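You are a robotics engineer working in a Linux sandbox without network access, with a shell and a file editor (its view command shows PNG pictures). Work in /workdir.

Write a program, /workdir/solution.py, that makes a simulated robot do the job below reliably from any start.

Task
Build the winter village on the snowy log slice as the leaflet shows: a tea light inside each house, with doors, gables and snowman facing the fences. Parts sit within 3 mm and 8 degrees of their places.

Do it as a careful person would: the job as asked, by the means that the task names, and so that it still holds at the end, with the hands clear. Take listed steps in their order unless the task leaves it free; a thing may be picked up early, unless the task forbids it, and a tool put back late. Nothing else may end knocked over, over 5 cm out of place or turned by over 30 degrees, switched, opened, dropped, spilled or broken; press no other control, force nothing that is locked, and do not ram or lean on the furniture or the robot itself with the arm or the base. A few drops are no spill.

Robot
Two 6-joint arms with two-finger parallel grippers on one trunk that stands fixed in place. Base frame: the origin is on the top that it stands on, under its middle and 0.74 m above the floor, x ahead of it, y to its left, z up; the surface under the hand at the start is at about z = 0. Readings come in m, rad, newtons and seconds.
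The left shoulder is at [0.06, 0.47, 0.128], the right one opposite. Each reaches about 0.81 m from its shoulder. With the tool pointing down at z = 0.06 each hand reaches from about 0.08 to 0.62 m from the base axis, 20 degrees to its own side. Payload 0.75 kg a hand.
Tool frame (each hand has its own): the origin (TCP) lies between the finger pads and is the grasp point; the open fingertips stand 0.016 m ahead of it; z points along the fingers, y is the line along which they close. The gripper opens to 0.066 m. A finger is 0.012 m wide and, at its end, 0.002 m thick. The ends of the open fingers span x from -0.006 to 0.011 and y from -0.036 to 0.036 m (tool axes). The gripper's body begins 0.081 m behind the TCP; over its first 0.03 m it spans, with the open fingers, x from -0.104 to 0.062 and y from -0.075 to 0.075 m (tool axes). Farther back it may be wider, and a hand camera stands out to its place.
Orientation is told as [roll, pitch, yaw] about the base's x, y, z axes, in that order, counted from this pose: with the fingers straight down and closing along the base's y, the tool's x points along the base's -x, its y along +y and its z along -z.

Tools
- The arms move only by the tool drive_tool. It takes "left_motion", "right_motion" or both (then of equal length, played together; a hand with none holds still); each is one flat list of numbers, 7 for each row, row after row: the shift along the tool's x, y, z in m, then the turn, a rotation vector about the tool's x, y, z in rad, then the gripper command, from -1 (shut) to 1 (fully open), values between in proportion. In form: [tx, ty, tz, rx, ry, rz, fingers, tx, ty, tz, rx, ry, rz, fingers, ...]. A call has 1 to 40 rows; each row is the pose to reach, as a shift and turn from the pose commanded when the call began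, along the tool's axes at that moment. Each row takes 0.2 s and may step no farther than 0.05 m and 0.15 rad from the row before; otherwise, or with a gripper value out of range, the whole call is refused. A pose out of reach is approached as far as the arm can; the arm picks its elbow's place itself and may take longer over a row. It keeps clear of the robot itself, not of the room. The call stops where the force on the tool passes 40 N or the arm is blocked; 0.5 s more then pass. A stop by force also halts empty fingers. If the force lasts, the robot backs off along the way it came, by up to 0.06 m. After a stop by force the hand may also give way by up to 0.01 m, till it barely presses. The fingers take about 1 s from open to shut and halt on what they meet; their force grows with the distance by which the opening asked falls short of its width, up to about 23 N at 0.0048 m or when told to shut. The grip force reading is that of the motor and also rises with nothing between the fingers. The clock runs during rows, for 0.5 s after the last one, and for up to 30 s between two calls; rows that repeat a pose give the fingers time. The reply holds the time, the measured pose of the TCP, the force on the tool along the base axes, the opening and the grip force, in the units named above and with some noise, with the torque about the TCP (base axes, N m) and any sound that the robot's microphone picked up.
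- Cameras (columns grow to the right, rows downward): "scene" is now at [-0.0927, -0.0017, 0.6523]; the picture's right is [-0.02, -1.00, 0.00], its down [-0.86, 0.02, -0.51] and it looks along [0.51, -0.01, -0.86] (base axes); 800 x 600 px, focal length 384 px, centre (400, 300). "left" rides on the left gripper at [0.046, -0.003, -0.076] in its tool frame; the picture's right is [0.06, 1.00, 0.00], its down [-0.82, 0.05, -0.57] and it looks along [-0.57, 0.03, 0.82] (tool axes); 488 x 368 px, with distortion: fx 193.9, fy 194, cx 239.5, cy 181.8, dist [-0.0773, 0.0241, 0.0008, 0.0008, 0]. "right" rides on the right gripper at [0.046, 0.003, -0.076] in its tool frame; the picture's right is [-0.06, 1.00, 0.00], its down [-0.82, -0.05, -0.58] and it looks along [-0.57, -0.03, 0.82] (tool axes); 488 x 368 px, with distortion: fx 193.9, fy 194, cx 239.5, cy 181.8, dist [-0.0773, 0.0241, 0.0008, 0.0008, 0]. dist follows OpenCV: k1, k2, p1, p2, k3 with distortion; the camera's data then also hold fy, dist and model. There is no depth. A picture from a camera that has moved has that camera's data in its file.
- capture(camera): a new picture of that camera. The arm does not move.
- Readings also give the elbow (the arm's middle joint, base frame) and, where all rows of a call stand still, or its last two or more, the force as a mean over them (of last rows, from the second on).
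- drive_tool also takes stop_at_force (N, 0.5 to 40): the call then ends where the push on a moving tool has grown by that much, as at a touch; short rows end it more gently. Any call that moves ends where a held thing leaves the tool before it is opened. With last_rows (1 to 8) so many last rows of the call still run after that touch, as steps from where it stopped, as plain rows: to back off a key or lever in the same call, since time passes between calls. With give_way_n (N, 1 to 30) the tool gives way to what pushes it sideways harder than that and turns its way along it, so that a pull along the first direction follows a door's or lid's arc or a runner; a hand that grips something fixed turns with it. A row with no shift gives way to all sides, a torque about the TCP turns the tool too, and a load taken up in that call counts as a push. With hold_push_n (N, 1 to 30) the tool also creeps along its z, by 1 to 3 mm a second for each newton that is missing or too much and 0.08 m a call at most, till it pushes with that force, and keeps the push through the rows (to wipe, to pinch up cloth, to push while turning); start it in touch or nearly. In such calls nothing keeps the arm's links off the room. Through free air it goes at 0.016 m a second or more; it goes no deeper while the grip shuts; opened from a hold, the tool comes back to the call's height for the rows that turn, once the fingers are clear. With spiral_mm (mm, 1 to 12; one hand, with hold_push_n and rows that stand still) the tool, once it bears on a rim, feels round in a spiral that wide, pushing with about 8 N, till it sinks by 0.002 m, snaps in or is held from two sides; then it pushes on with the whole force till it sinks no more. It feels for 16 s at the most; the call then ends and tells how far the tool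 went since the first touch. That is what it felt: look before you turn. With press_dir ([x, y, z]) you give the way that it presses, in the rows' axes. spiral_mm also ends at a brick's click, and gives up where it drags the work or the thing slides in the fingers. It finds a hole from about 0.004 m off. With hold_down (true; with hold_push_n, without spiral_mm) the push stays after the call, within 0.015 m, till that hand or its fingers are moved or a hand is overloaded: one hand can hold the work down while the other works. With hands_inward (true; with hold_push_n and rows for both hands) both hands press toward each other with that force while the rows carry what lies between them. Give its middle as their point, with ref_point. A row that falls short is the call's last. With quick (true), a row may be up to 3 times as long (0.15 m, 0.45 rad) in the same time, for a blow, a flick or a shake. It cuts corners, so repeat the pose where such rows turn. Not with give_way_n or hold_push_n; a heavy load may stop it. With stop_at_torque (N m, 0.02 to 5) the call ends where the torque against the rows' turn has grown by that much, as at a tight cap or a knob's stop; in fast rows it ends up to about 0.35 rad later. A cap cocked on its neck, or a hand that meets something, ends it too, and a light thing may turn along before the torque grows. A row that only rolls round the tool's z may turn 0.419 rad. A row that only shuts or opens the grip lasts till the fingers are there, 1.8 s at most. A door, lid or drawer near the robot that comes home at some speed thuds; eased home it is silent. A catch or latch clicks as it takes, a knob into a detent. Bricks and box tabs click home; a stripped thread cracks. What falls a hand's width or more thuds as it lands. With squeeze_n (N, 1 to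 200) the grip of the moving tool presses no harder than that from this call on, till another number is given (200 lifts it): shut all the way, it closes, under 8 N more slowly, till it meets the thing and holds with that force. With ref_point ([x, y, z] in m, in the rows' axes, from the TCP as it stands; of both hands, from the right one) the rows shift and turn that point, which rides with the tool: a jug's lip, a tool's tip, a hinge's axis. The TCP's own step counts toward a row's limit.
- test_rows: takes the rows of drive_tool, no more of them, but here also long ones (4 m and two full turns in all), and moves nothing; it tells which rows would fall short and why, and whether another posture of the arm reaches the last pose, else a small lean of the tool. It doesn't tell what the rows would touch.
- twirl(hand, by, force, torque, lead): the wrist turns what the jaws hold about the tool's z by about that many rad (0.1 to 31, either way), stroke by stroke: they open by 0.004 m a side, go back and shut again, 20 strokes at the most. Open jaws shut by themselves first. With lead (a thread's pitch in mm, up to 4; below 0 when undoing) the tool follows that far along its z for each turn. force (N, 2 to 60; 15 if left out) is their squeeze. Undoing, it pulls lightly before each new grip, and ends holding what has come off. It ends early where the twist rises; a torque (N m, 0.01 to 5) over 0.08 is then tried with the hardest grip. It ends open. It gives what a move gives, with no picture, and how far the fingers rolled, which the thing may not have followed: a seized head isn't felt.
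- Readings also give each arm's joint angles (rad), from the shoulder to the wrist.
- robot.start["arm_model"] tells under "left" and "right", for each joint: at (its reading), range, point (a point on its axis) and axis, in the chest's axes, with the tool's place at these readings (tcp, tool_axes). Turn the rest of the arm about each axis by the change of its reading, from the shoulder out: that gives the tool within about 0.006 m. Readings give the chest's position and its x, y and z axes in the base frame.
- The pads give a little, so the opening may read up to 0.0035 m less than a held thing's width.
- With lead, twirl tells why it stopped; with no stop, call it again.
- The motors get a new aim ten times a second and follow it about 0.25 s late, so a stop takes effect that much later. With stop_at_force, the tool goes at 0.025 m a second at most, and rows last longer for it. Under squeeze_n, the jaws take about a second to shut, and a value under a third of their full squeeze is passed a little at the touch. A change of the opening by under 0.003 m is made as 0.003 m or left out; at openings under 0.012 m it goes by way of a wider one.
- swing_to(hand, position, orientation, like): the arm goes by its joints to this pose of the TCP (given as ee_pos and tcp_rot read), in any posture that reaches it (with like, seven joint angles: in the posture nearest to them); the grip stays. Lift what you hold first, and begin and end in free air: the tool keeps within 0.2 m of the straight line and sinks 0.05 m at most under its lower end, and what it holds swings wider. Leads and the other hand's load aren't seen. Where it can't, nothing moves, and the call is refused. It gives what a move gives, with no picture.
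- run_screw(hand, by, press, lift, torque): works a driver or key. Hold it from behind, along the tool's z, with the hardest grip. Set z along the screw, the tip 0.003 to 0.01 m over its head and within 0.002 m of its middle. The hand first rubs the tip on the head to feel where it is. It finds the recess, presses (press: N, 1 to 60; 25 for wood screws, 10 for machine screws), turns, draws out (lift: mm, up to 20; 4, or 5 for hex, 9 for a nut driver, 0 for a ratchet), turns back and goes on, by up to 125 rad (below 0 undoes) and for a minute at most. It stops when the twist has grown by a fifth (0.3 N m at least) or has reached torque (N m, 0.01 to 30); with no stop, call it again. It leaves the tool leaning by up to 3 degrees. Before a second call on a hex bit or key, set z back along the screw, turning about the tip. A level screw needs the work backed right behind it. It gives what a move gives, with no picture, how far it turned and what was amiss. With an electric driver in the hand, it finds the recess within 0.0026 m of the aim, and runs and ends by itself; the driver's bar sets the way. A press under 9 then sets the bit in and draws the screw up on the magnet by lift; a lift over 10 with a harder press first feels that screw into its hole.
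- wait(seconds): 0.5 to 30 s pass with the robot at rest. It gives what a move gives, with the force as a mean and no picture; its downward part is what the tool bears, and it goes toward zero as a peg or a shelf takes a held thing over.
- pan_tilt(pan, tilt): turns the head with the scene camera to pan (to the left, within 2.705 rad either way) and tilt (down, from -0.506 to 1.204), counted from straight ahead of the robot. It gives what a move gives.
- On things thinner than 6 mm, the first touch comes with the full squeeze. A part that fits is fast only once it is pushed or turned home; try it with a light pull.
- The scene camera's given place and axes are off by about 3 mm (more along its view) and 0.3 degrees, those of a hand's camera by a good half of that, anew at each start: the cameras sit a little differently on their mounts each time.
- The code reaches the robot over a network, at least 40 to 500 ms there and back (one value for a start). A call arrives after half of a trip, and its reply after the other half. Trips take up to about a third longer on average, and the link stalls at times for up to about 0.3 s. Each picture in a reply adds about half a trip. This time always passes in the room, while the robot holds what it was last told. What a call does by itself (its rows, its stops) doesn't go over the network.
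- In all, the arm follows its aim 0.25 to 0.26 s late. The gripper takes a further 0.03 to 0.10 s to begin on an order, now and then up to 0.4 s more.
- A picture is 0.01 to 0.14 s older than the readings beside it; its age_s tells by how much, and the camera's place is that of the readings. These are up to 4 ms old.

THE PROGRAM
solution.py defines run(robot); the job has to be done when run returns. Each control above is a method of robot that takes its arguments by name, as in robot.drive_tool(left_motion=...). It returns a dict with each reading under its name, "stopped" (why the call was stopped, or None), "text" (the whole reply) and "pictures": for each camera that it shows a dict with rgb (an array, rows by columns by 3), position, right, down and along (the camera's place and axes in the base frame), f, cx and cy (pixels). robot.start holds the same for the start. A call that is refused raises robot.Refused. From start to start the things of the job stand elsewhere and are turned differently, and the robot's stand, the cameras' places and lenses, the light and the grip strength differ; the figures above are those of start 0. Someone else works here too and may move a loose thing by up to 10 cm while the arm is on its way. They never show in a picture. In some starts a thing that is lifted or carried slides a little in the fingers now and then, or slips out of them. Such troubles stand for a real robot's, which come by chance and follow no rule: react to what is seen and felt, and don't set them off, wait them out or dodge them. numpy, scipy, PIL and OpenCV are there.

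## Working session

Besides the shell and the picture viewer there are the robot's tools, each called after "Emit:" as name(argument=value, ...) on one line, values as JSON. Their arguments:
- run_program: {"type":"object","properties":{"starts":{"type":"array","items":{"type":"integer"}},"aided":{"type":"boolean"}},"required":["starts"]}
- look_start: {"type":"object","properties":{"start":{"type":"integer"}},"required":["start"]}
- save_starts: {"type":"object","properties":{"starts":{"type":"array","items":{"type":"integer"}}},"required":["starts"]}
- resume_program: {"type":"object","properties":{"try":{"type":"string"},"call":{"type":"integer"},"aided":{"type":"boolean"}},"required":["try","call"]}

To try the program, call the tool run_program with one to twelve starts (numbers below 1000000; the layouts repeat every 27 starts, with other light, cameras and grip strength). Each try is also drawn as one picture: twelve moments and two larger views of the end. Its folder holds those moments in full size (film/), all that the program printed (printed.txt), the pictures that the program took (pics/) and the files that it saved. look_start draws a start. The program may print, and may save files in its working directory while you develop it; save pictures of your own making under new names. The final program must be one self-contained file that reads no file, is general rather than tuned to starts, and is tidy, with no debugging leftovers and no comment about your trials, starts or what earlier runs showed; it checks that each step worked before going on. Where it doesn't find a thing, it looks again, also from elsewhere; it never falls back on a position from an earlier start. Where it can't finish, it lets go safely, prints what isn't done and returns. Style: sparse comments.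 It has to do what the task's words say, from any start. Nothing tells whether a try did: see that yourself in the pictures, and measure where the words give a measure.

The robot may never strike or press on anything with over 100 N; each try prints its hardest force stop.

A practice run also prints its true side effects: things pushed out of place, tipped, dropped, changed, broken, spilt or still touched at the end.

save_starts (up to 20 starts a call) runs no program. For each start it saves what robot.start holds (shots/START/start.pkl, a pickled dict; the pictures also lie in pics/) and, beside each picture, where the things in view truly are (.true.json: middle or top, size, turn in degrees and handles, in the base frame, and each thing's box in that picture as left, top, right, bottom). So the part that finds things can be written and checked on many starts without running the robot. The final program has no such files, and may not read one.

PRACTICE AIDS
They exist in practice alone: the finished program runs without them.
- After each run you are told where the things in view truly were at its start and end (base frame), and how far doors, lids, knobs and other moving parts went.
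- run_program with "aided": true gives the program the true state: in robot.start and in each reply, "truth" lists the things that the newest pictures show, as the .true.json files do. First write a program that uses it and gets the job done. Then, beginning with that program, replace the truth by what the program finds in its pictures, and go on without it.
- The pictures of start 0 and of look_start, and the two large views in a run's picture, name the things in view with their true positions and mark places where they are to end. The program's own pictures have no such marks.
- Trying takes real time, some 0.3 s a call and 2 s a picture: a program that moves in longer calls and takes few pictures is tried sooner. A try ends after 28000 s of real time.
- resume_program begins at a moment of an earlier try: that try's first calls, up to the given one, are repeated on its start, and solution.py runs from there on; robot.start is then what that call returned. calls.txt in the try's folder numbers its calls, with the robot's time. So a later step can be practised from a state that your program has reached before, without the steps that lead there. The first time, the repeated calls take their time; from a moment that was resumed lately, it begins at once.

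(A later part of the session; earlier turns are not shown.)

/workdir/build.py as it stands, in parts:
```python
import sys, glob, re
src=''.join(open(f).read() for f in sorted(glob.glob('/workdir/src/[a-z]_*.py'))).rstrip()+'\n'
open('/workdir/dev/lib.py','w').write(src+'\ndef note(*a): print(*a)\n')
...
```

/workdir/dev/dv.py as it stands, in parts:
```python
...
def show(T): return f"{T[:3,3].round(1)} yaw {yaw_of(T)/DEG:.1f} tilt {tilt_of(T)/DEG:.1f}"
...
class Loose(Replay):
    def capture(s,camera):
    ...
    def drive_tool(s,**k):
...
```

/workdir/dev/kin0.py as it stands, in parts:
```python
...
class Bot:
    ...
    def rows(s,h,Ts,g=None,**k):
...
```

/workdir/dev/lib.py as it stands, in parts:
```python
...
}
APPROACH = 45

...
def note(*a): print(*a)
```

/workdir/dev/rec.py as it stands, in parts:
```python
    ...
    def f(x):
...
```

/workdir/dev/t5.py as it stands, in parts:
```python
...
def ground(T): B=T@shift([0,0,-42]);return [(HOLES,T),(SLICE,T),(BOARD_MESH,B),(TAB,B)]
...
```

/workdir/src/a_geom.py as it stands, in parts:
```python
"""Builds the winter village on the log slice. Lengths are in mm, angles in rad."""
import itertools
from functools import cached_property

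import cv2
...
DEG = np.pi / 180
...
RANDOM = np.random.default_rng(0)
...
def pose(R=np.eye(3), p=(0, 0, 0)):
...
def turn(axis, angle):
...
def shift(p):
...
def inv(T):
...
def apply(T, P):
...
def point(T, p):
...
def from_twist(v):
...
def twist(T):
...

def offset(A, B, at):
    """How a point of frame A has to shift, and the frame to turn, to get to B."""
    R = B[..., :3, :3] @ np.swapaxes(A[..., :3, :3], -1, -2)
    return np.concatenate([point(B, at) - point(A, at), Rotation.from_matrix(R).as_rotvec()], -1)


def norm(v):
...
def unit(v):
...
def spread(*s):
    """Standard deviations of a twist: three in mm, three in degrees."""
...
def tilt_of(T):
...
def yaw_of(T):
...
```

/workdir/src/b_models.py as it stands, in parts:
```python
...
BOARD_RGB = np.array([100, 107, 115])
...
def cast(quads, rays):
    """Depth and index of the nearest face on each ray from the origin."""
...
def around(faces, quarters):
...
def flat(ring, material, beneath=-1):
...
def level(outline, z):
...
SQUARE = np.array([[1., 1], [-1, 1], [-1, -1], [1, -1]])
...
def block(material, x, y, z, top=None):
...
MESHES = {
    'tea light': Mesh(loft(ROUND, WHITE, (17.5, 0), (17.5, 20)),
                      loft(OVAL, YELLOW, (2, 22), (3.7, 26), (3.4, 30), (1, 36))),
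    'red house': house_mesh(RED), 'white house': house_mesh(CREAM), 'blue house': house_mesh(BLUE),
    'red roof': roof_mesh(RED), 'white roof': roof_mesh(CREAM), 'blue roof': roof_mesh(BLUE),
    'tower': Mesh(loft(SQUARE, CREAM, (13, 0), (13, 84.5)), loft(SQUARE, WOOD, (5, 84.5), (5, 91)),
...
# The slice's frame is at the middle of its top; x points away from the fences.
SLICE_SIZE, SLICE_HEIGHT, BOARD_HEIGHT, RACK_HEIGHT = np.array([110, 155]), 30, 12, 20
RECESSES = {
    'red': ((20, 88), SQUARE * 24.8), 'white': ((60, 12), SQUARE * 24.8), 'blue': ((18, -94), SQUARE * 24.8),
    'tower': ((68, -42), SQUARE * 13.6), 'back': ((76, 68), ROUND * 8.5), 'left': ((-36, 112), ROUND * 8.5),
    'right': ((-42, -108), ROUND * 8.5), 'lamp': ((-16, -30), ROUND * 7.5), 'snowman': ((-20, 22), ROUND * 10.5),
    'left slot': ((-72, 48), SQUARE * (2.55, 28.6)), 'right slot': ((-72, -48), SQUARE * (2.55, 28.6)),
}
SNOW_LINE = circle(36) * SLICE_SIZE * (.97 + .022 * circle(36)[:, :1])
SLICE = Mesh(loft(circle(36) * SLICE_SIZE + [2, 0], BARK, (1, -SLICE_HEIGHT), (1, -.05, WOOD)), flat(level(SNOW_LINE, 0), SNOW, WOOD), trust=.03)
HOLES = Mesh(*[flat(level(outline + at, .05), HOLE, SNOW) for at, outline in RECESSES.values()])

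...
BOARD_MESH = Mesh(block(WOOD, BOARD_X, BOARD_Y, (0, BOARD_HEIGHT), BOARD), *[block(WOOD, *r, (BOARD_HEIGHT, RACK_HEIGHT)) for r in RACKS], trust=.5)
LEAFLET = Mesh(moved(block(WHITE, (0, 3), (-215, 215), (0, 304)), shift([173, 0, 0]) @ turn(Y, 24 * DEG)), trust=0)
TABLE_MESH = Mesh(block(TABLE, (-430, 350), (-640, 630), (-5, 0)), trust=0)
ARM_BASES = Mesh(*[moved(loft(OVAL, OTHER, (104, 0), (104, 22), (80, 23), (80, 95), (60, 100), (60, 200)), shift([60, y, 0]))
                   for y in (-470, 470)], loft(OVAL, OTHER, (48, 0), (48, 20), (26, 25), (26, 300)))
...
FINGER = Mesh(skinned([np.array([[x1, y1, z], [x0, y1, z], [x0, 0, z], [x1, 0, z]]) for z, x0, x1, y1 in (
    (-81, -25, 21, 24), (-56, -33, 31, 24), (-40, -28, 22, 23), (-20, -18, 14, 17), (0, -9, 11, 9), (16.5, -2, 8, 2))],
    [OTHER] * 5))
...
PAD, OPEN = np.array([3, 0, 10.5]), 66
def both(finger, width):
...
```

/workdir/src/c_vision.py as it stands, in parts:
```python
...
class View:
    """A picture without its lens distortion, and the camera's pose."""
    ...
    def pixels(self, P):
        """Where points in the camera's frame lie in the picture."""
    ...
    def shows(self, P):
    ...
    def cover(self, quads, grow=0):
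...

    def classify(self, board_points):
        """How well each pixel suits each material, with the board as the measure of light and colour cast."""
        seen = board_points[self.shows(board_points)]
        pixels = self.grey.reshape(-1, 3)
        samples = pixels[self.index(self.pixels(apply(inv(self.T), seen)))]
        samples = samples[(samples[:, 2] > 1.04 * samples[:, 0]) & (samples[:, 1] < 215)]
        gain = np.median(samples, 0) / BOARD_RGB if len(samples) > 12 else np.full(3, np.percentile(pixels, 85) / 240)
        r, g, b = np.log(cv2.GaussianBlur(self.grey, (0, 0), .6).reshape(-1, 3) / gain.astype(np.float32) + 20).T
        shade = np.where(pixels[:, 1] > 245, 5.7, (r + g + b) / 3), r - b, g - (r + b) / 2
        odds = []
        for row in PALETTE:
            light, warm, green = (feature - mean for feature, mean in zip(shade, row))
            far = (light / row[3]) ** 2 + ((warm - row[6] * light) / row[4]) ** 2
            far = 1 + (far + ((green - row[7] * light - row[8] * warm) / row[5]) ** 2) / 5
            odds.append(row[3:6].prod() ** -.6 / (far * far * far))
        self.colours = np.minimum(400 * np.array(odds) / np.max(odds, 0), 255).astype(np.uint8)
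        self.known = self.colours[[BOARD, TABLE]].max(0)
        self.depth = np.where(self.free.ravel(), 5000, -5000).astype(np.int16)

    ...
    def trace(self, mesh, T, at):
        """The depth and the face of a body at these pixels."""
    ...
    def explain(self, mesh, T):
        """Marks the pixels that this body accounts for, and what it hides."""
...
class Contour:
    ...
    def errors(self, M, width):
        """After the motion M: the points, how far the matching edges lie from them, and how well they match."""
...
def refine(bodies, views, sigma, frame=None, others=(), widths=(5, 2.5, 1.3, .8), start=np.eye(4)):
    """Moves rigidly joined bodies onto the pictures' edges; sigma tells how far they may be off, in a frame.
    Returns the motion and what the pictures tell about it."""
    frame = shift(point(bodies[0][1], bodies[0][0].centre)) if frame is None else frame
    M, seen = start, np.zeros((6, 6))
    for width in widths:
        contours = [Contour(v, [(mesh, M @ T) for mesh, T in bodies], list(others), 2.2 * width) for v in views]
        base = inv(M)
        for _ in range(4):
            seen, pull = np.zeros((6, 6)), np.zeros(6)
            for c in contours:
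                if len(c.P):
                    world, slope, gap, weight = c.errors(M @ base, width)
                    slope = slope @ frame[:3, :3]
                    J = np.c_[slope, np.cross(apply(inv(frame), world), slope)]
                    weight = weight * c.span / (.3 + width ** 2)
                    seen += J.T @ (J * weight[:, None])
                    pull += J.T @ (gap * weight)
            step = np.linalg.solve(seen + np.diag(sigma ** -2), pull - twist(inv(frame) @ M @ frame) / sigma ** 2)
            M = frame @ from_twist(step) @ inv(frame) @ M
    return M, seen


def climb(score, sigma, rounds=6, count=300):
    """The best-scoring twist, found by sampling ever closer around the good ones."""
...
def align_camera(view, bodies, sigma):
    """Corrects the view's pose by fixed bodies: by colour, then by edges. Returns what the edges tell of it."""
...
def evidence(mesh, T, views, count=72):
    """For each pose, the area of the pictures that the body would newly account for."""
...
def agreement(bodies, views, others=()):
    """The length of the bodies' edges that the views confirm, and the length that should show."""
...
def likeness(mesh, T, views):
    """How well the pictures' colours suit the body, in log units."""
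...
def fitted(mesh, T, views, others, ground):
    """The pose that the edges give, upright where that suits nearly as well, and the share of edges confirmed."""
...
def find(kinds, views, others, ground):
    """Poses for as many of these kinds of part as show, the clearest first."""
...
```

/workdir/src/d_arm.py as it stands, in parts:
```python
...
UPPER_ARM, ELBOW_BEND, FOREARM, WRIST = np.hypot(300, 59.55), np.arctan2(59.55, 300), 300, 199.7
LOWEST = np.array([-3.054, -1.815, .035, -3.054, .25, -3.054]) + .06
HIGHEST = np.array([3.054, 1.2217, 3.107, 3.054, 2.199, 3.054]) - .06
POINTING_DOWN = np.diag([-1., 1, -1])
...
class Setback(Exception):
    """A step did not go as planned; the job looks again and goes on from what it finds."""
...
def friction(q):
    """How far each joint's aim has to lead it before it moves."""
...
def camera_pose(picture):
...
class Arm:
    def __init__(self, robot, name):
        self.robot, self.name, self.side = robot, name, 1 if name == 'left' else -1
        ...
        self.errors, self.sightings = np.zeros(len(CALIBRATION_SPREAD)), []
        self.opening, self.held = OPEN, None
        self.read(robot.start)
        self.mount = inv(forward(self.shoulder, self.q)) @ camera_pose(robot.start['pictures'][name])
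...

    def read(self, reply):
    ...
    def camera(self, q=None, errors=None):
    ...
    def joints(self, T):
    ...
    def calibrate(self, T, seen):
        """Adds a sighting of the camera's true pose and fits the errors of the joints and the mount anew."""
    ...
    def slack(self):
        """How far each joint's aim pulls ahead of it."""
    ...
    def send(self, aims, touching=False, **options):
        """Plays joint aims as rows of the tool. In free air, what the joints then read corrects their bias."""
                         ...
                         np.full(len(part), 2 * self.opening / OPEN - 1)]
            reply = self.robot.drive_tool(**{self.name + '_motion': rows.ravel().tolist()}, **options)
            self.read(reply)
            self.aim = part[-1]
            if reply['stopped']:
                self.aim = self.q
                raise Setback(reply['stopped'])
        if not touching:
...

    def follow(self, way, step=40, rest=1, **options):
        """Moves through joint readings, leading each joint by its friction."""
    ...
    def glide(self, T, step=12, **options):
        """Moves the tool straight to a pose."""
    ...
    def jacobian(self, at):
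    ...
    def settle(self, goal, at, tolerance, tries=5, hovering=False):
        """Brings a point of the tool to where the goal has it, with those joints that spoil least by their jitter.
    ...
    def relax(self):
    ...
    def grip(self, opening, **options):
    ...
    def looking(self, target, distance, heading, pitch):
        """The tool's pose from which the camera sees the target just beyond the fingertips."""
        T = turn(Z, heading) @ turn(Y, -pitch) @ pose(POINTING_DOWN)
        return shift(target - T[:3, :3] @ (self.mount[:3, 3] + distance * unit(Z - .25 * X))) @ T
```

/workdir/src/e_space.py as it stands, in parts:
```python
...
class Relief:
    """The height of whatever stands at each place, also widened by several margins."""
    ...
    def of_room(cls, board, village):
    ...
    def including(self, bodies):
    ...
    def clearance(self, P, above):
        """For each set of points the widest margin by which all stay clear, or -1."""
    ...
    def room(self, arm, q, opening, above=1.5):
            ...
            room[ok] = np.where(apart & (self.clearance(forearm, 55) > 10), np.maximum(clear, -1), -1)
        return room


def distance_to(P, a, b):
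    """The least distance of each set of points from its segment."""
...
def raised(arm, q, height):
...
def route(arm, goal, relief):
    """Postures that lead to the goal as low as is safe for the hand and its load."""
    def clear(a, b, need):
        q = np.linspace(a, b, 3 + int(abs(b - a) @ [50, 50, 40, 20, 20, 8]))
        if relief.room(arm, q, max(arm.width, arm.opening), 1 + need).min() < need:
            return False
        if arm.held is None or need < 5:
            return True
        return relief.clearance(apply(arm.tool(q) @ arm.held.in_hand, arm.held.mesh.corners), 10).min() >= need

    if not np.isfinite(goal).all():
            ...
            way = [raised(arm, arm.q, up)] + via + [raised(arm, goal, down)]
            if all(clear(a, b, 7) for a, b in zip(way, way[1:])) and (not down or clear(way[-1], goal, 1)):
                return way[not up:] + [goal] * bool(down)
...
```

View /workdir/pics/a.jpg

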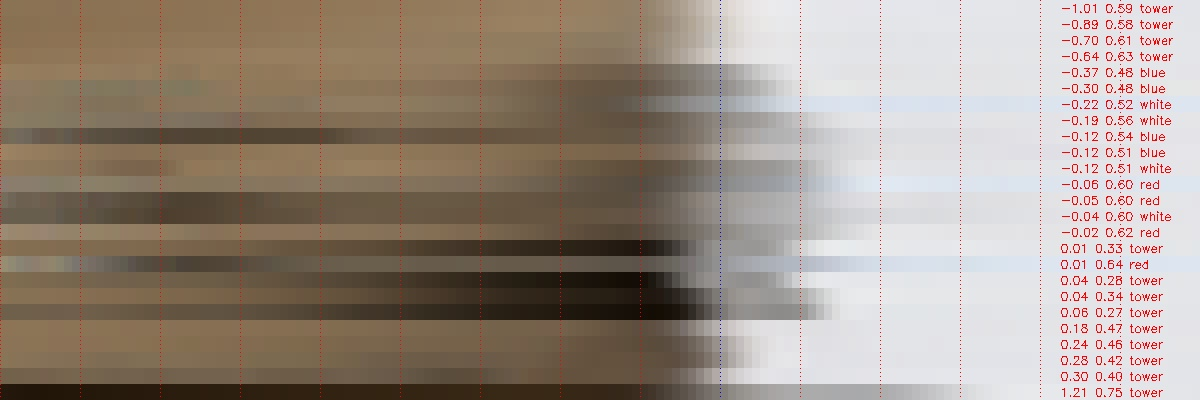

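```bash
cd /workdir
python - <<'E'
def sub(p,a,b,n=1):
    p='/workdir/src/'+p;s=open(p).read();assert s.count(a)>=1,(p,a);open(p,'w').write(s.replace(a,b) if n==0 else s.replace(a,b,n))
sub('a_geom.py',"import itertools\n","import itertools\nfrom collections import Counter\n")
sub('a_geom.py',"def offset(A, B, at):","""def rigid(T):
    \"\"\"The same pose, rid of rounding errors.\"\"\"
    return from_twist(twist(T))


def offset(A, B, at):""")
sub('b_models.py',"""SQUARE * 24.8), 'white': ((60, 12), SQUARE * 24.8), 'blue': ((18, -94), SQUARE * 24.8),
    'tower': ((68, -42), SQUARE * 13.6)""","""SQUARE * 24.6), 'white': ((60, 12), SQUARE * 24.6), 'blue': ((18, -94), SQUARE * 24.6),
    'tower': ((68, -42), SQUARE * 13.5)""")
sub('b_models.py',"(1, -.05, WOOD)), flat(level(SNOW_LINE, 0), SNOW, WOOD), trust=.03)","(1, -CHAMFER, WOOD)),\n             flat(level(SNOW_LINE, 0), SNOW, WOOD), trust=.03)")
sub('b_models.py',"level(outline + at, .05)","level(outline + at, .05 - CHAMFER)")
sub('b_models.py',"SLICE_SIZE, SLICE_HEIGHT, BOARD_HEIGHT, RACK_HEIGHT = np.array([110, 155]), 30, 12, 20","SLICE_SIZE, SLICE_HEIGHT, CHAMFER, BOARD_HEIGHT, RACK_HEIGHT = np.array([110, 155]), 30, 1.6, 12, 20")
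sub('c_vision.py','''    def classify(self, board_points):''','''    def classify(self, board_points, tint=None):''')
sub('c_vision.py','''        samples = samples[(samples[:, 2] > 1.04 * samples[:, 0]) & (samples[:, 1] < 215)]
        gain = np.median(samples, 0) / BOARD_RGB if len(samples) > 12 else np.full(3, np.percentile(pixels, 85) / 240)
''','''        samples = samples[(samples[:, 2] > 1.04 * samples[:, 0]) & (samples[:, 1] < 215)] / BOARD_RGB
        if tint is None:
            tint = unit(np.median(samples, 0) if len(samples) > 12 else np.ones(3))
        samples = samples[norm(unit(samples) - tint) < .04]
        self.tint, gain = tint, tint * np.median(norm(samples if len(samples) > 8 else pixels[::50] / BOARD_RGB))
''')
sub('c_vision.py',"frame = shift(point(bodies[0][1], bodies[0][0].centre)) if frame is None else frame","frame = shift(point(bodies[0][1], bodies[0][0].centre)) if frame is None else rigid(frame)")
sub('c_vision.py',"M = frame @ from_twist(step) @ inv(frame) @ M","M = rigid(frame @ from_twist(step) @ inv(frame) @ M)")
sub('d_arm.py',"        self.opening, self.held = OPEN, None\n","        self.opening, self.held, self.tint = OPEN, None, None\n")
sub('d_arm.py',"""            reply = self.robot.drive_tool(**{self.name + '_motion': rows.ravel().tolist()}, **options)
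""","""            try:
                reply = self.robot.drive_tool(**{self.name + '_motion': rows.ravel().tolist()}, **options)
            except self.robot.Refused as refusal:
                raise Setback(str(refusal)) from None
""")
sub('d_arm.py',"""        return shift(target - T[:3, :3] @ (self.mount[:3, 3] + distance * unit(Z - .25 * X))) @ T""",
"""        return shift(target) @ T @ shift(-self.mount[:3, 3] - np.multiply.outer(distance, unit(Z - .25 * X)))""")
sub('e_space.py',"""def distance_to(P, a, b):""","""    def passable(self, arm, q, need=7):
        \"\"\"Whether the hand and what it holds stay that clear in each posture.\"\"\"
        ok = self.room(arm, q, max(arm.width, arm.opening), 1 + need) >= need
        if arm.held is not None and need > 5 and ok.any():
            ok[ok] = self.clearance(apply(arm.tool(q[ok]) @ arm.held.in_hand, arm.held.mesh.corners), 10) >= need
        return ok


def distance_to(P, a, b):""")
sub('e_space.py',"        return room\n\n\n    def passable","        return room\n\n    def passable")
sub('e_space.py',"""        q = np.linspace(a, b, 3 + int(abs(b - a) @ [50, 50, 40, 20, 20, 8]))
        if relief.room(arm, q, max(arm.width, arm.opening), 1 + need).min() < need:
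            return False
        if arm.held is None or need < 5:
            return True
        return relief.clearance(apply(arm.tool(q) @ arm.held.in_hand, arm.held.mesh.corners), 10).min() >= need
""","""        return relief.passable(arm, np.linspace(a, b, 3 + int(abs(b - a) @ [50, 50, 40, 20, 20, 8])), need).all()
""")
sub('e_space.py',"(not down or clear(way[-1], goal, 1))","(not down or clear(way[-1], goal, 0))")
E
cat > src/f_grasp.py <<'E'
# ---------------------------------------------------------------- grasps

# Into how many equal positions a full turn divides, the squeeze in N, and the tool's best lean in degrees.
HANDLING = {'light': (24, 12, 0), 'house': (1, 14, 0), 'roof': (2, 14, 0), 'tower': (4, 14, 0), 'spire': (4, 14, 0),
            'fir': (24, 6, 25), 'lamp': (24, 12, 0), 'snowman': (1, 12, 0), 'fence': (2, 14, 0)}

# Height of the pads, width, first heading and step between headings of the jaws, greatest lean, and a cost.
GRIPS = {
    'light': [(19, 35, 0, 15, 45, 0), (10, 35, 0, 15, 120, 3)], 'house': [(34, 48, 0, 90, 45, 0), (25, 48, 0, 90, 180, 1)],
    'roof': [(15, 51, 90, 180, 180, 0), (10, 58.6, 0, 180, 180, 6)], 'tower': [(66, 26, 0, 90, 60, 0), (45, 26, 0, 90, 180, 1)],
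    'spire': [(8.5, 29, 0, 90, 120, 0)], 'green fir': [(28, 34, 0, 15, 120, 0)], 'teal fir': [(27, 28, 0, 15, 120, 0)],
    'lamp': [(63, 15, 0, 15, 120, 0)], 'snowman': [(54.5, 12.4, 0, 15, 30, 0), (22.5, 25.4, 0, 15, 120, 2)],
    'fence': [(24, 4, 90, 180, 180, 0), (20, 56, 0, 180, 120, 6)],
}
APPROACH = 45


class Part:
    def __init__(self, kind, T):
        self.kind, self.family, self.mesh, self.T = kind, kind.split()[-1], MESHES[kind], T
        self.symmetry, self.squeeze, self.lean = HANDLING[self.family]
        self.views, self.oriented = [], self.symmetry > 1
        self.in_hand = self.as_taken = None

    @property
    def body(self):
        return self.mesh, self.T

    @property
    def centre(self):
        return point(self.T, self.mesh.centre)

    @property
    def upright(self):
        return self.T[2, 2] > .9995

    def grasps(self):
        """The tool's poses in the part's frame, the widths held and their costs."""
        found = [(turn(Z, heading * DEG) @ shift(height * Z) @ turn(Y, -lean * DEG) @ pose(POINTING_DOWN) @ shift(-PAD),
                  width, cost + ((lean - self.lean) / 22) ** 2 / (1 + abs(lean - self.lean) / 50))
                 for height, width, first, step, limit, cost in GRIPS.get(self.kind) or GRIPS[self.family]
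                 for heading in range(first, 360, step) for lean in np.arange(-limit, limit + 1, 7.5)]
        grasps, widths, costs = (np.array(a) for a in zip(*found))
        if self.family == 'snowman' and self.upright:
            costs += 1.5 * (1 + grasps[:, 0, 0])  # The hand's camera should see the nose.
        return grasps, widths, costs


def backed(T, distance):
    """The tool's pose drawn back as steeply as its fingers allow."""
    across = T[..., :3, 1]
    return shift(distance * unit(Z - across * across[..., 2:])) @ T


def posture_cost(arm, T):
    """How awkward each of the tool's poses is, with the way to it, and the joints for it."""
    cost, q = np.full(len(T), np.inf), np.full((len(T), 6), np.nan)
    ok = np.flatnonzero((T[:, 2, 2] < -.45) & (abs(T[:, 2, 1]) < .65))
    if len(ok):
        q[ok], back = arm.joints(T[ok]), arm.joints(backed(T[ok], APPROACH))
        near = np.minimum(q[ok] - LOWEST, HIGHEST - q[ok]).min(1)
        bent = np.minimum(q[ok, 2], back[:, 2]) - ELBOW_BEND
        cost[ok] = (3 * (1 + T[ok, 2, 2]) + 2 * T[ok, 2, 1] ** 2 + 4 * np.exp(-near / .08) + 12 * np.exp(-(bent - .28) / .1)
                    + 3 * np.exp(-(q[ok, 4] - .25) / .2) + .05 * q[ok, 5] ** 2)
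        cost[ok[~(abs(back - q[ok]).max(1) < .7)]] = np.inf
    return cost, q


def openings(arm, q, widths, relief, spares):
    """A cost for how tight each posture is, and the best opening for it."""
    costs = []
    for spare in spares:
        spare = np.minimum(spare, OPEN - widths)
        room = relief.room(arm, q, widths + spare, 1)
        costs.append((np.where(room < 0, np.inf, 5 / (1 + abs(room)) + 12 / spare), widths + spare))
    costs = np.array(costs)
    return costs[costs[:, 0].argmin(0), :, np.arange(len(q))].T


class Plan:
    """The cheapest way for one of the arms to take a part, or to keep its hold, and bring it to one of the targets."""

    def __init__(self, arms, part, targets, extra, relief, limit=40):
        self.cost, self.part, self.arm, self.final = limit, part, None, False
        if part.in_hand is not None:
            arm = next(arm for arm in arms if arm.held is part)
            width = np.array([min(arm.width + 1, OPEN - 2)])
            self.deliver(arm, inv(part.in_hand)[None], width, width, np.zeros(1), targets, extra, relief)
            return
        grasps, widths, own = part.grasps()
        for arm in arms:
            cost, q = posture_cost(arm, part.T @ grasps)
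            ok = np.flatnonzero(cost + own < self.cost)
            tight, opening = openings(arm, q[ok], widths[ok], relief, (8, 12, 22))
            cost = (cost + own)[ok] + tight
            ok, cost, opening = (a[cost < self.cost] for a in (ok, cost, opening))
            self.deliver(arm, grasps[ok], widths[ok], opening, cost, targets, extra, relief)

    def deliver(self, arm, grasps, widths, opening, cost, targets, extra, relief):
        there, q = posture_cost(arm, (targets[:, None] @ grasps).reshape(-1, 4, 4))
        total = (there.reshape(len(targets), len(grasps)) + cost + extra[:, None]).ravel()
        order = np.argsort(total)[:4000]
        for batch in np.array_split(order, 1 + len(order) // 150):
            if not len(batch) or total[batch[0]] + 1.2 >= self.cost:
                break
            tight, release = openings(arm, q[batch], widths[batch % len(grasps)], relief, (6, 9, 14))
            i = (total[batch] + tight).argmin()
            if total[batch[i]] + tight[i] < self.cost:
                target, n = divmod(batch[i], len(grasps))
                self.cost, self.arm, self.target = total[batch[i]] + tight[i], arm, targets[target]
                self.grasp, self.width, self.opening, self.release = grasps[n], widths[n], opening[n], release[i]


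def free_spots(relief, radius, count=8):
    """Level, empty places, well apart and within easy reach, and a cost for each."""
    heights = relief.heights
    steps = cv2.morphologyEx(heights, cv2.MORPH_GRADIENT, np.ones((3, 3))) > 1
    space = cv2.distanceTransform(np.uint8(~steps & (heights <= BOARD_HEIGHT)), cv2.DIST_L2, 5).ravel() * relief.CELL
    taken = cv2.distanceTransform(np.uint8(heights <= RACK_HEIGHT), cv2.DIST_L2, 5).ravel() * relief.CELL
    spots = level(np.mgrid[100:560:10, -480:481:10].reshape(2, -1).T, 0)
    spots[:, 2], at = relief.height(spots), relief.index(spots)
    reach = np.hypot(spots[:, 0] - 60, abs(spots[:, 1]) - 470)
    cost = np.where(space[at] > radius + 6, ((reach - 340) / 110) ** 2 + 6 * np.exp(-(taken[at] - radius) / 25), np.inf)
    kept, open_ = [], cost < np.inf
    while len(kept) < count and open_.any():
        kept.append(np.where(open_, cost, np.inf).argmin())
        open_ &= norm(spots - spots[kept[-1]]) > 85
    return spots[kept], cost[kept]


def resting_poses(part, relief):
    """Where and how a part can be set down to be taken anew, and the cost that is then still to come."""
    attitudes = [(np.eye(4), 6)] * (part.family not in ('lamp', 'fence'))
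    if part.T[2, 2] < .5 and part.in_hand is None or not attitudes or part.T[2, 2] < .5:
        lean = LYING.get(part.family, 90) * DEG
        attitudes += [(turn(Y, lean) @ turn(Z, k * np.pi / 2), 20) for k in range(0, 4, 2 if part.family == 'fence' else 1)]
    poses, costs = [], []
    for attitude, later in attitudes:
        corners = apply(attitude, part.mesh.corners)
        middle = point(attitude, part.mesh.centre) * [1, 1, 0] + corners[:, 2].min() * Z
        spots, cost = free_spots(relief, norm((corners - middle)[:, :2]).max(), 8 if later < 10 else 4)
        poses.append(shift(spots)[:, None] @ turn(Z, np.arange(18) * 20 * DEG) @ shift(-middle) @ attitude)
        costs.append(np.repeat(cost + later, 18))
    return np.concatenate(poses).reshape(-1, 4, 4), np.concatenate(costs)


E
sed -i "s/    if part.T\[2, 2\] < .5 and part.in_hand is None or not attitudes or part.T\[2, 2\] < .5:/    if part.T[2, 2] < .5 or not attitudes:/; s/^APPROACH = 45/\n# How far from upright a part rests on its side, where that is not a right angle.\nLYING = {'fir': 104, 'snowman': 97, 'spire': 107}\nAPPROACH = 45/" src/f_grasp.py
cat > src/g_scene.py <<'E'
# ---------------------------------------------------------------- what is known of the table

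BOARD_POSE = shift([330, 0, 0])
BOARD_POINTS = level(np.mgrid[-160:145:10, -390:395:10].reshape(2, -1).T, BOARD_HEIGHT)
BOARD_POINTS = apply(BOARD_POSE, BOARD_POINTS[norm(BOARD_POINTS[:, :2] / (SLICE_SIZE + 20)) > 1])
FURNITURE = [(mesh, BOARD_POSE) for mesh in (BOARD_MESH, LEAFLET, TABLE_MESH)]
CLOSE = (4, 2.5, 1.3, .8)

# The leaflet's steps: the part, its recess, the step that it stands on, and the heights of the rim and of its seat.
STEPS = (
    *[('tea light', colour, None, -6, -10) for colour in ('red', 'white', 'blue')],
    *[(colour + ' house', colour, None, 0, -6) for colour in ('red', 'white', 'blue')],
    *[(colour + ' roof', colour, 3 + i, 46, 40) for i, colour in enumerate(('red', 'white', 'blue'))],
    ('tower', 'tower', None, 0, -10), ('spire', 'tower', 9, 91, 84.5),
    ('green fir', 'back', None, 0, -10), ('green fir', 'left', None, 0, -10), ('teal fir', 'right', None, 0, -10),
    ('lamp', 'lamp', None, 0, -10), ('snowman', 'snowman', None, 0, -10),
    ('fence', 'left slot', None, 0, -10), ('fence', 'right slot', None, 0, -10),
)


def levelled(T):
    return shift([*T[:2, 3], BOARD_HEIGHT + SLICE_HEIGHT]) @ turn(Z, yaw_of(T))


class Scene:
    """The poses of the slice and of the parts, and which steps are built."""

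    def __init__(self):
        self.village = BOARD_POSE @ shift([-2, 0, BOARD_HEIGHT + SLICE_HEIGHT])
        self.ground = Relief.of_room(BOARD_POSE, self.village)
        self.parts, self.built = [], {}

    def slice(self):
        return [(HOLES, self.village), (SLICE, self.village)]

    def loose(self):
        return [p for p in self.parts if p not in self.built.values()]

    def bodies(self, *without):
        return [p.body for p in self.parts if p not in without] + [(SLICE, self.village), FURNITURE[0]]

    def relief(self, without=None):
        return self.ground.including([p.body for p in self.parts if p is not without and p.in_hand is None])

    def seat(self, index):
        """The pose in which a step's part is to end, and how far below the rim that is."""
        _, recess, under, rim, seat = STEPS[index]
        base = self.village @ shift([*RECESSES[recess][0], 0]) if under is None else self.built[under].T
        return base @ shift(seat * Z), rim - seat

    def forget(self, part):
        self.parts.remove(part)
        self.built = {i: p for i, p in self.built.items() if p is not part}
        self.built = {i: p for i, p in self.built.items() if STEPS[i][2] is None or STEPS[i][2] in self.built}

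    def move_village(self, T):
        for part in self.built.values():
            part.T = rigid(T @ inv(self.village) @ part.T)
        self.village = rigid(T)

    def fit_village(self, views, sigma, widths=CLOSE):
        """Fits the slice and what is built on it to the views. Returns the share of edges that they confirm."""
        def joined():
            return self.slice() + [p.body for p in self.built.values()]

        self.move_village(levelled(self.village))
        others = [p.body for p in self.loose()]
        self.move_village(refine(joined(), views, sigma, self.village, others, widths)[0] @ self.village)
        return np.divide(*agreement(joined(), views, others))

    def find_village(self, views):
        """Looks for the slice where it was, and else all around."""
        before, sigma = levelled(self.village), spread(4, 4, .05, .02, .02, 3)
        tried = [(self.fit_village(views, sigma), self.village)]
        if tried[0][0] < .5:
            best = climb(lambda v: evidence(SLICE, before @ from_twist(v), views), spread(60, 60, 0, 0, 0, 20), 8)
            for change in RANDOM.standard_normal((12, 6)) * spread(3, 3, 0, 0, 0, 5):
                self.move_village(before @ from_twist(best + change))
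                tried.append((self.fit_village(views, 2 * sigma, (7, *CLOSE)), self.village))
        share, T = max(tried, key=lambda t: t[0])
        note('find village', share, T)
        self.move_village(T if share > .35 else before)
        if share <= .35:
            raise Setback('the log slice is not to be seen')
        self.ground = Relief.of_room(BOARD_POSE, self.village)

    def refit(self, part, views, sigma, widths=CLOSE):
        """A part's pose as the views have it near the known one, the share of edges confirmed, and their length."""
        others = self.bodies(part)
        T = refine([part.body], views, sigma, None, others, widths)[0] @ part.T
        found, due = agreement([(part.mesh, T)], views, others)
        return T, found / due, due

    def update(self, views):
        """Keeps the parts that the views still show in their places, and searches for the others."""
        self.find_village(views)
        for part in [p for p in self.parts if p.in_hand is None]:
            T, share, due = self.refit(part, views, spread(1, 1, .3, .3, .3, 2), (2, 1.3, .8))
            note('keep', part.kind, share, due)
            if due > 20 and share < .25:
                self.forget(part)
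            elif part in self.loose():
                part.T = T
        for view in views:
            for body in self.slice()[:1] + self.bodies():
                view.explain(*body)
            table, leaflet = (view.cover(apply(BOARD_POSE, mesh.quads)) for mesh in (TABLE_MESH, LEAFLET))
            view.known[(~table | leaflet | view.cover(ARM_BASES.quads)).ravel()] = 255
        missing = Counter(step[0] for step in STEPS) - Counter(p.kind for p in self.parts)
        for kind, T in find(missing.elements(), views, self.bodies(), self.ground):
            self.parts.append(Part(kind, T))
            note('found', kind, T)
        for part in self.parts:
            part.views = [v for v in views if v.shows(part.centre[None])[0]]


E
git -C /workdir status >/dev/null 2>&1 || (git init -q . && printf 'runs\nshots\npics\nstart0\n__pycache__\n' > .gitignore); git add -A >/dev/null; git -c user.name=a -c user.email=a@b commit -qm wip; rm src/g_job.py
cat > src/h_job.py <<'E'
# ---------------------------------------------------------------- the job

# Target (x, y on the hand's own side), distance, heading and pitch of the looks around.
TOUR = np.array([(330, 0, 270, -30, 10), (330, 20, 250, -110, 20), (320, 30, 240, 55, 0), (380, 340, 280, 90, 18),
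                 (380, 320, 300, 0, 25), (370, 300, 290, -85, 28), (330, 320, 280, -175, 15), (170, 230, 260, -130, 10)])
HOVER, PRESS, PECKS, PATIENCE = 4, 9, 7, 10


class Job:
    def __init__(self, robot):
        self.robot, self.scene = robot, Scene()
        self.arms = [Arm(robot, 'left'), Arm(robot, 'right')]
        self.busy, self.head = None, None
        self.troubles, self.detours = Counter(), Counter()

    # Getting about

    def travel(self, arm, q, relief=None):
        relief = relief or self.scene.relief()
        if self.busy not in (None, arm):
            self.park(self.busy, relief)
        self.busy = arm
        arm.follow(route(arm, q, relief))

    def park(self, arm, relief=None):
        self.travel(arm, arm.joints(shift([300, 430 * arm.side, 220]) @ pose(POINTING_DOWN)), relief)
        self.busy = None

    # Looking

    def hand_view(self, arm):
        picture = self.robot.capture(camera=arm.name)['pictures'][arm.name]
        view = View(picture, arm.camera(), [apply(arm.tool(), both(FINGER.quads, arm.width))])
        view.classify(BOARD_POINTS, arm.tint)
        if arm.held:
            arm.held.T = arm.tool() @ arm.held.in_hand
        return view

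    def head_view(self):
        picture = self.robot.capture(camera='scene')['pictures']['scene']
        view = View(picture, camera_pose(picture) if self.head is None else self.head)
        view.classify(BOARD_POINTS)
        if self.head is None:
            align_camera(view, self.scene.slice() + FURNITURE, spread(8, 8, 8, 1, 1, 1))
            self.head = view.T
        return view

    def tour(self, arm, relief, vary):
        """Pictures from all around one side. The first tour also calibrates the arm."""
        views = []
        for x, y, distance, heading, pitch in TOUR + vary * RANDOM.standard_normal(TOUR.shape) * [50, 50, 15, 25, 6]:
            q = arm.joints(arm.looking([x, y * arm.side, 30], distance + np.arange(0, 121, 20), heading * DEG * arm.side, pitch * DEG))
            q = q[relief.passable(arm, q)]
            if len(q):
                self.travel(arm, q[0], relief)
                views.append(self.hand_view(arm))
                if arm.held:
                    views[-1].block(apply(arm.held.T, arm.held.mesh.solid))
                if arm.tint is None:
                    doubt = 4 / len(views) + .3
                    seen = align_camera(views[-1], self.scene.slice() + FURNITURE, spread(*[3 * doubt] * 3, *[doubt] * 3))
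                    arm.calibrate(views[-1].T, seen)
        if arm.tint is None:
            arm.tint = unit(np.median([view.tint for view in views], 0))
        return views

    def survey(self, vary):
        high = Relief(np.maximum(self.scene.relief().heights, 115))
        for arm in sorted(self.arms, key=lambda arm: arm is not self.busy):
            self.park(arm)
        views = [self.head_view()]
        self.scene.find_village(views)
        high = Relief(np.maximum(self.scene.relief().heights, 115))
        for arm in self.arms:
            views += self.tour(arm, high, vary)
            self.park(arm, high)
        for arm in self.arms:
            if arm.held:
                arm.held.T = arm.tool() @ arm.held.in_hand
        self.scene.update(views)

    def look_at(self, part, arm):
        """Corrects a part's pose by a new picture, which has to show it about where it was."""
        view, lean = self.hand_view(arm), .05 if part.upright else 2
        T, share, due = self.scene.refit(part, [view], spread(2, 2, .5 if part.upright else 1.5, lean, lean, 3))
        note('look', part.kind, offset(part.T, T, part.mesh.centre) / spread(1, 1, 1, 1, 1, 1), share, due, view, [(part.mesh, T)], self.scene.bodies(part))
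        if share < .3 and due > 8:
            self.scene.forget(part)
            raise Setback(f'the {part.kind} is no longer where it was')
        part.T = T
        return view

    def inspect(self, part, spot, side):
        """A close picture of a spot on a part, from a new place as far to the given side as can be."""
        scene, options = self.scene, []
        relief, spot, side = scene.relief(), point(part.T, spot), part.T[:3, :3] @ side
        distance, heading, pitch = np.mgrid[130:260:40, 0:360:20, -10:46:18].reshape(3, -1)
        for arm in self.arms:
            q = arm.joints(arm.looking(spot, distance, heading * DEG, pitch * DEG))
            q = q[relief.passable(arm, q)]
            if len(q):
                eyes = arm.camera(q)[:, :3, 3]
                hidden = cast(np.concatenate([apply(shift(-spot) @ T, m.solid) for m, T in scene.bodies(part)]), eyes - spot)[0] < 1
                score = unit(eyes - spot) @ side - norm(eyes - spot) / 500 - hidden + .2 * (arm is self.busy)
                score -= .4 * sum(norm(eyes - view.T[:3, 3]) < 60 for view in part.views)
                options.append((score.max(), arm, q[score.argmax()]))
        if not options:
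            raise Setback(f'no place to look at the {part.kind} from')
        _, arm, q = max(options, key=lambda option: option[0])
        self.travel(arm, q, relief)
        view = self.look_at(part, arm)
        for body in scene.bodies(part)[:-2]:
            view.explain(*body)
        return view

    def orient(self, part):
        """Finds which way a house's door or the snowman's nose points, looking from more sides till it is plain."""
        if part.family == 'house':
            flip = shift(part.mesh.centre) @ turn(X, np.pi) @ shift(-part.mesh.centre)
            turns = turn(Z, np.arange(4) * np.pi / 2)
            turns, spot, side, margin = np.r_[turns, flip @ turns], [-24, 0, 18], -X, 150
        else:
            turns, spot, side, margin = turn(Z, np.arange(60) * 6 * DEG), [-12, 0, 42], unit(1.5 * Z - X), 25
            part.views = [self.inspect(part, spot, side)]
        for looks in range(5):
            scores = np.array([likeness(part.mesh, part.T @ T, part.views) for T in turns])
            best = turns[scores.argmax()]
            rivals = np.trace(inv(best) @ turns, axis1=1, axis2=2) < 3.7
            part.T, scores = part.T @ best, scores - scores.max()
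            note('orient', part.kind, scores[rivals].max(), part.T)
            if scores[rivals].max() < -margin or looks == 4:
                break
            other = inv(best) @ turns[rivals][scores[rivals].argmax()] if looks % 2 else np.eye(4)
            part.views.append(self.inspect(part, point(other, spot), other[:3, :3] @ side))
        part.oriented = True

    def check_hold(self, arm):
        """Measures how the part sits in the fingers; it may have slid since it was taken."""
        view, part, tool = self.hand_view(arm), arm.held, arm.tool()
        others, pads = self.scene.bodies(part), tool @ shift(PAD)

        def fit(start, sigma, widths):
            T = refine([(part.mesh, start)], [view], sigma, pads, others, widths)[0] @ start
            return np.divide(*agreement([(part.mesh, T)], [view], others)), T

        taken = tool @ part.as_taken
        share, T = fit(taken, spread(.7, .5, .5, .7, .7, 1), CLOSE[1:])
        fits = [fit(taken, spread(3, 1, 4, 3, 10, 3), (6, *CLOSE))]
        if max(share, fits[0][0]) < .4:
            slides = RANDOM.standard_normal((1500, 6)) * spread(5, 1, 6, 4, 25, 6)
            starts = pads @ from_twist(slides) @ inv(pads) @ taken
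            fits += [fit(start, spread(3, 1, 3, 3, 8, 3), CLOSE) for start in starts[np.argsort(-evidence(part.mesh, starts, [view]))[:10]]]
        slid_share, slid = max(fits, key=lambda f: f[0])
        note('hold', part.kind, twist(inv(pads) @ T @ inv(taken) @ pads) / spread(1, 1, 1, 1, 1, 1), share, twist(inv(pads) @ slid @ inv(taken) @ pads) / spread(1, 1, 1, 1, 1, 1), slid_share, arm.width, view, [(part.mesh, T if slid_share < share + .1 else slid)], others)
        if arm.width < 1 or max(share, slid_share) < .25:
            raise Setback(f'the {part.kind} is not in the fingers as it was')
        if slid_share > share + .1:
            T, part.as_taken = slid, rigid(inv(tool) @ slid)
        part.T, part.in_hand = T, rigid(inv(tool) @ T)
        return view

    def sight(self, view, index):
        """Fits the village, and the part that this step builds on, to a picture."""
        scene, under = self.scene, STEPS[index][2]
        share = scene.fit_village([view], spread(1.5, 1.5, .7, .2, .2, .5))
        note('village', twist(scene.village) / spread(1, 1, 1, 1, 1, 1), share)
        if share < .35:
            raise Setback('the log slice is no longer where it was')
        if under is not None:
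            scene.built[under].T = scene.refit(scene.built[under], [view], spread(.4, .4, .2, .2, .2, .6), CLOSE[1:])[0]

    # Handling

    def pick(self, plan):
        arm, part = plan.arm, plan.part
        arm.opening = max(plan.opening, 14)
        self.travel(arm, arm.joints(backed(part.T @ plan.grasp, APPROACH)))
        self.look_at(part, arm)
        arm.glide(backed(part.T @ plan.grasp, 20))
        arm.settle(backed(part.T @ plan.grasp, 20), PAD, spread(1.5, 1.5, 5, 2, 2, 2), 2)
        self.look_at(part, arm)
        goal = part.T @ plan.grasp
        arm.glide(backed(goal, 1.5), 8)
        arm.settle(goal, PAD, spread(.9, .9, 1, 1.5, 1.5, 1.5), 4)
        arm.grip(0, squeeze_n=part.squeeze)
        missed = twist(inv(arm.tool() @ shift(PAD)) @ goal @ shift(PAD))
        note('grip', part.kind, missed / spread(1, 1, 1, 1, 1, 1), arm.width, plan.width)
        if not -6 < arm.width - plan.width < 3 or arm.width < 1:
            raise Setback(f'the fingers did not close on the {part.kind}')
        arm.held = part
        part.in_hand = part.as_taken = shift(PAD) @ from_twist(missed * [1, 0, 1, 0, 1, 0]) @ shift(-PAD) @ inv(plan.grasp)
        arm.glide(shift(25 * Z) @ arm.tool(), 8)
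        self.check_hold(arm)

    def lower(self, arm, foot, height, depth):
        """Lowers a point of the tool to a height and on till it is stopped. Returns how far below that height it got.
        The shoulder alone closes the gap, as the other joints jerk; farther down the wrist keeps the way straight."""
        J, start = arm.jacobian(foot)[:3], arm.q
        gap, drop, sink = point(arm.tool(), foot)[2] - height, np.eye(6)[1] / -J[2, 1], np.zeros(6)
        sink[[1, 4]] = np.linalg.lstsq(J[:, [1, 4]], -Z, rcond=None)[0]
        first = arm.aim - arm.slack() + friction(start) * np.eye(6)[1]
        asked = reached = -gap
        while asked - reached < .8 * PRESS and reached < depth + 6:
            end = max(reached, 0) + PRESS + 1
            path = np.linspace(asked, end, 2 + int((end - asked) / 3))[1:, None]
            within = np.maximum(path - CHAMFER, 0)
            lead = np.sign(sink) * friction(start) * np.eye(6)[4] * (within > 0)
            arm.send(first + (gap + path - within) * drop + within * sink + lead, touching=True)
            asked, reached = end, height - point(arm.tool(), foot)[2]
            note('lower', gap, asked, reached, point(arm.tool(), foot) - point(arm.tool(start), foot), (arm.q - start) * 1000)
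        arm.relax()
        return reached

    def let_go(self, arm, opening):
        part = arm.held
        part.T = arm.tool() @ part.in_hand
        arm.grip(max(opening, 14))
        arm.held = part.in_hand = None
        arm.glide(backed(arm.tool(), 15), 5)
        arm.glide(backed(arm.tool(), 30))

    def set_down(self, plan):
        arm, part = plan.arm, plan.part
        self.travel(arm, arm.joints(shift(25 * Z) @ plan.target @ inv(part.in_hand)))
        self.check_hold(arm)
        foot = point(part.in_hand, apply(plan.target, part.mesh.corners)[:, 2].argmin() * 0 * Z)
        goal = shift(6 * Z) @ plan.target @ inv(part.in_hand)
        arm.glide(goal, 8)
        arm.settle(goal, foot, spread(3, 3, 2, 1, 1, 3), 2)
        self.lower(arm, foot, plan.target[2, 3], 10)
        self.let_go(arm, plan.release)
        part.T = fitted(part.mesh, part.T, [self.hand_view(arm)], self.scene.bodies(part), self.scene.ground)[0]
        part.views, part.oriented = [self.look_at(part, arm)], part.symmetry > 1

    def insert(self, plan, index):
        scene, arm, part = self.scene, plan.arm, plan.part
        spin, depth = inv(scene.seat(index)[0]) @ plan.target, scene.seat(index)[1]

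        def aim(height):
            return scene.seat(index)[0] @ spin @ shift((depth + height) * Z) @ inv(part.in_hand)

        def descend(height, tolerance):
            arm.glide(aim(height + 1.5), 8)
            arm.settle(aim(height), part.in_hand[:3, 3], tolerance, 3)

        self.travel(arm, arm.joints(aim(40 if part.family == 'house' else 25)))
        self.sight(self.check_hold(arm), index)
        if part.family == 'house':
            descend(17, spread(1.2, 1.2, 3, 1, 1, 1))
        for peck in range(PECKS):
            descend(HOVER, spread(1.2, 1.2, 1.5, .8, .8, .8 if part.symmetry < 24 else 3))
            self.sight(self.check_hold(arm), index)
            foot, exact = part.in_hand[:3, 3], part.family in ('house', 'roof', 'tower', 'spire', 'fence')
            left = arm.settle(aim(0), foot, spread(.4, .4, .4, 1.5, 1.5, .5 if exact else 3), 5, hovering=True)
            reached = self.lower(arm, foot, point(aim(0), foot)[2], depth)
            self.sight(self.check_hold(arm), index)
            off = twist(inv(scene.seat(index)[0] @ spin) @ part.T)
            note('PECK', part.kind, peck, left / spread(1, 1, 1, 1, 1, 1), reached, depth, twist(inv(scene.seat(index)[0]) @ part.T @ inv(spin)) / spread(1, 1, 1, 1, 1, 1))
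            if depth - off[2] > min(depth - 1.5, 3.5):
                break
        else:
            raise Setback(f'the {part.kind} does not go in')
        self.let_go(arm, plan.release)
        view = self.hand_view(arm)
        self.sight(view, index)
        seat = scene.seat(index)[0] @ spin
        T, share, _ = scene.refit(part, [view], spread(1, 1, 3, 2, 2, 2))
        part.T = seat
        part.T, seated, _ = scene.refit(part, [view], spread(.3, .3, .2, .3, .3, 1), CLOSE[1:])
        note('PLACED', part.kind, twist(inv(seat) @ T) / spread(1, 1, 1, 1, 1, 1), share, twist(inv(seat) @ part.T) / spread(1, 1, 1, 1, 1, 1), seated, view, [part.body], scene.bodies(part))
        scene.built[index] = part

    # Deciding

    def plan(self, part, index):
        """The way to the part's seat or, where that is awkward, to a place from which it can be taken better."""
        relief, troubles = self.scene.relief(part), self.troubles[index]
        seats = self.scene.seat(index)[0] @ turn(Z, np.arange(part.symmetry) * 2 * np.pi / part.symmetry)
        plan = Plan(self.arms, part, seats, troubles * RANDOM.uniform(0, 2, len(seats)), relief)
        plan.final = True
        if plan.cost > 9 or not part.oriented:
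            places, later = resting_poses(part, relief)
            detour = Plan(self.arms, part, places, later + 5 * self.detours[index], relief, plan.cost if part.oriented else 60)
            plan = detour if detour.arm or not part.oriented else plan
        return plan

    def advance(self, index):
        """Takes the part for a step, or goes on with the one in hand."""
        kind = STEPS[index][0]
        parts = [arm.held for arm in self.arms if arm.held] or [p for p in self.scene.loose() if p.kind == kind]
        if not parts:
            raise Setback(f'the {kind} is not to be seen')
        for part in parts:
            if not part.oriented and (part.family == 'house' or part.T[2, 2] > .7) and part.in_hand is None:
                self.orient(part)
        plan = min((self.plan(part, index) for part in parts), key=lambda plan: plan.cost if plan.arm else np.inf)
        if not plan.arm:
            raise Setback(f'no way to bring the {kind} to its place')
        note('PLAN', index, kind, plan.cost, plan.final, plan.arm.name, plan.opening, plan.release, plan.part.T @ plan.grasp @ pose(POINTING_DOWN), plan.target @ plan.grasp @ pose(POINTING_DOWN))
        if not plan.arm.held:
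            self.pick(plan)
        elif plan.final:
            self.insert(plan, index)
        else:
            self.detours[index] += 1
            self.set_down(plan)

    def withdraw(self, arm):
        """Gets the hand clear after a setback."""
        if arm.held and arm.width < 1:
            self.scene.forget(arm.held)
            arm.held = None
        if not arm.held and arm.opening < 14:
            arm.grip(max(arm.width + 12, 14))
        arm.follow([raised(arm, arm.q, 50)], 10)

    def unbuilt(self):
        return [i for i in ORDER if i not in self.scene.built]

    def work(self):
        stale, checked = True, False
        while self.unbuilt() or not checked:
            index = min(self.unbuilt(), default=len(STEPS))
            try:
                if stale or not self.unbuilt():
                    self.survey(self.troubles[index] > 1)
                    stale, checked = False, True
                else:
                    checked = False
                    self.advance(index)
            except Setback as setback:
                print('Setback:', setback)
                stale = True
                self.troubles[index] += 1
                if self.busy:
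                    self.withdraw(self.busy)
                if self.troubles[index] > PATIENCE:
                    return


ORDER = range(len(STEPS))


def run(robot):
    job = Job(robot)
    job.work()
    for index in job.unbuilt():
        print(f'Not done: the {STEPS[index][0]} ({STEPS[index][1]}).')
E
cat > dev/x3.py <<'E'

PATIENCE=2
E
export OMP_NUM_THREADS=1 OPENBLAS_NUM_THREADS=1; python build.py x3 && cat > dev/p1.py <<'E'
from sv import *
import sys
for s in map(int,sys.argv[1:]):
    j=Job(Loose(f'009_start{s}'));sc=j.scene;sc.parts=[Part(k,T) for k,T in pickle.load(open(f'/tmp/found{s}.pkl','rb'))];o=[];t=time.time()
    for p in sc.parts: p.oriented=p.family!='snowman' or p.T[2,2]>.7
    for i,st in enumerate(STEPS):
      for rep in range(4):
        p=min((j.plan(part,i) for part in sc.loose() if part.kind==st[0]),key=lambda p:p.cost if p.arm else 1e9);f=lambda T:180-tilt_of(T)/DEG
        if p.cost>6 or rep: o.append(f"{st[0]}:{p.cost:.1f}"+(f" {p.arm.name[0]} {f(p.part.T@p.grasp):.0f}/{f(p.target@p.grasp):.0f} +{p.opening-p.width:.0f}/{p.release-p.width:.0f}" +('' if p.final else ' DOWN '+show(p.target)) if p.arm else ' NONE'))
        if p.final or not p.arm: break
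        p.part.T=p.target;j.detours[i]+=1;p.part.oriented=True
      p.part.T=sc.seat(i)[0];sc.built[i]=p.part
    print(s,round(time.time()-t),' | '.join(o))
E
cd dev && python p1.py 0 7 13 17 23 8
```

```text
1615 lines
0 5 white roof:6.4 r 15/15 +8/14 | teal fir:34.3 r 11/16 +22/14 DOWN [ 423.  -499.3   20.4] yaw 50.0 tilt 104.0 | teal fir:11.1 r 44/60 +22/14
7 5 snowman:15.3 r 57/45 +22/14 DOWN [ 401.5 -478.7    0. ] yaw 40.0 tilt 0.0 | snowman:3.2 r 8/8 +22/14
13 4 teal fir:29.5 r 14/16 +22/14 DOWN [ 394.8 -509.6   20.4] yaw -10.0 tilt 104.0 | teal fir:11.1 r 44/60 +22/14
17 4 green fir:40.0 NONE
23 5 white house:30.2 l 1/0 +18/14 DOWN [397. 480.  24.] yaw 90.0 tilt 90.0 | white house:18.2 l 45/45 +18/14 DOWN [420. 480.   0.] yaw 180.0 tilt 0.0 | white house:3.4 l 8/8 +18/14 | red roof:17.6 r 25/8 +7/7 DOWN [ 430. -480.    0.] yaw -120.0 tilt 0.0 | red roof:5.2 r 30/30 +15/14 | snowman:33.0 r 28/15 +8/14 DOWN [ 371.5 -480.    15.5] yaw 0.0 tilt 97.0 | snowman:10.5 r 37/60 +22/14
8 4 tea light:7.0 l 43/45 +22/14 | snowman:16.9 r 56/45 +22/14 DOWN [ 401.  -481.7    0. ] yaw -60.0 tilt 0.0 | snowman:3.2 r 8/8 +22/14bash: git: command not found
bash: git: command not found
bash: git: command not found
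```

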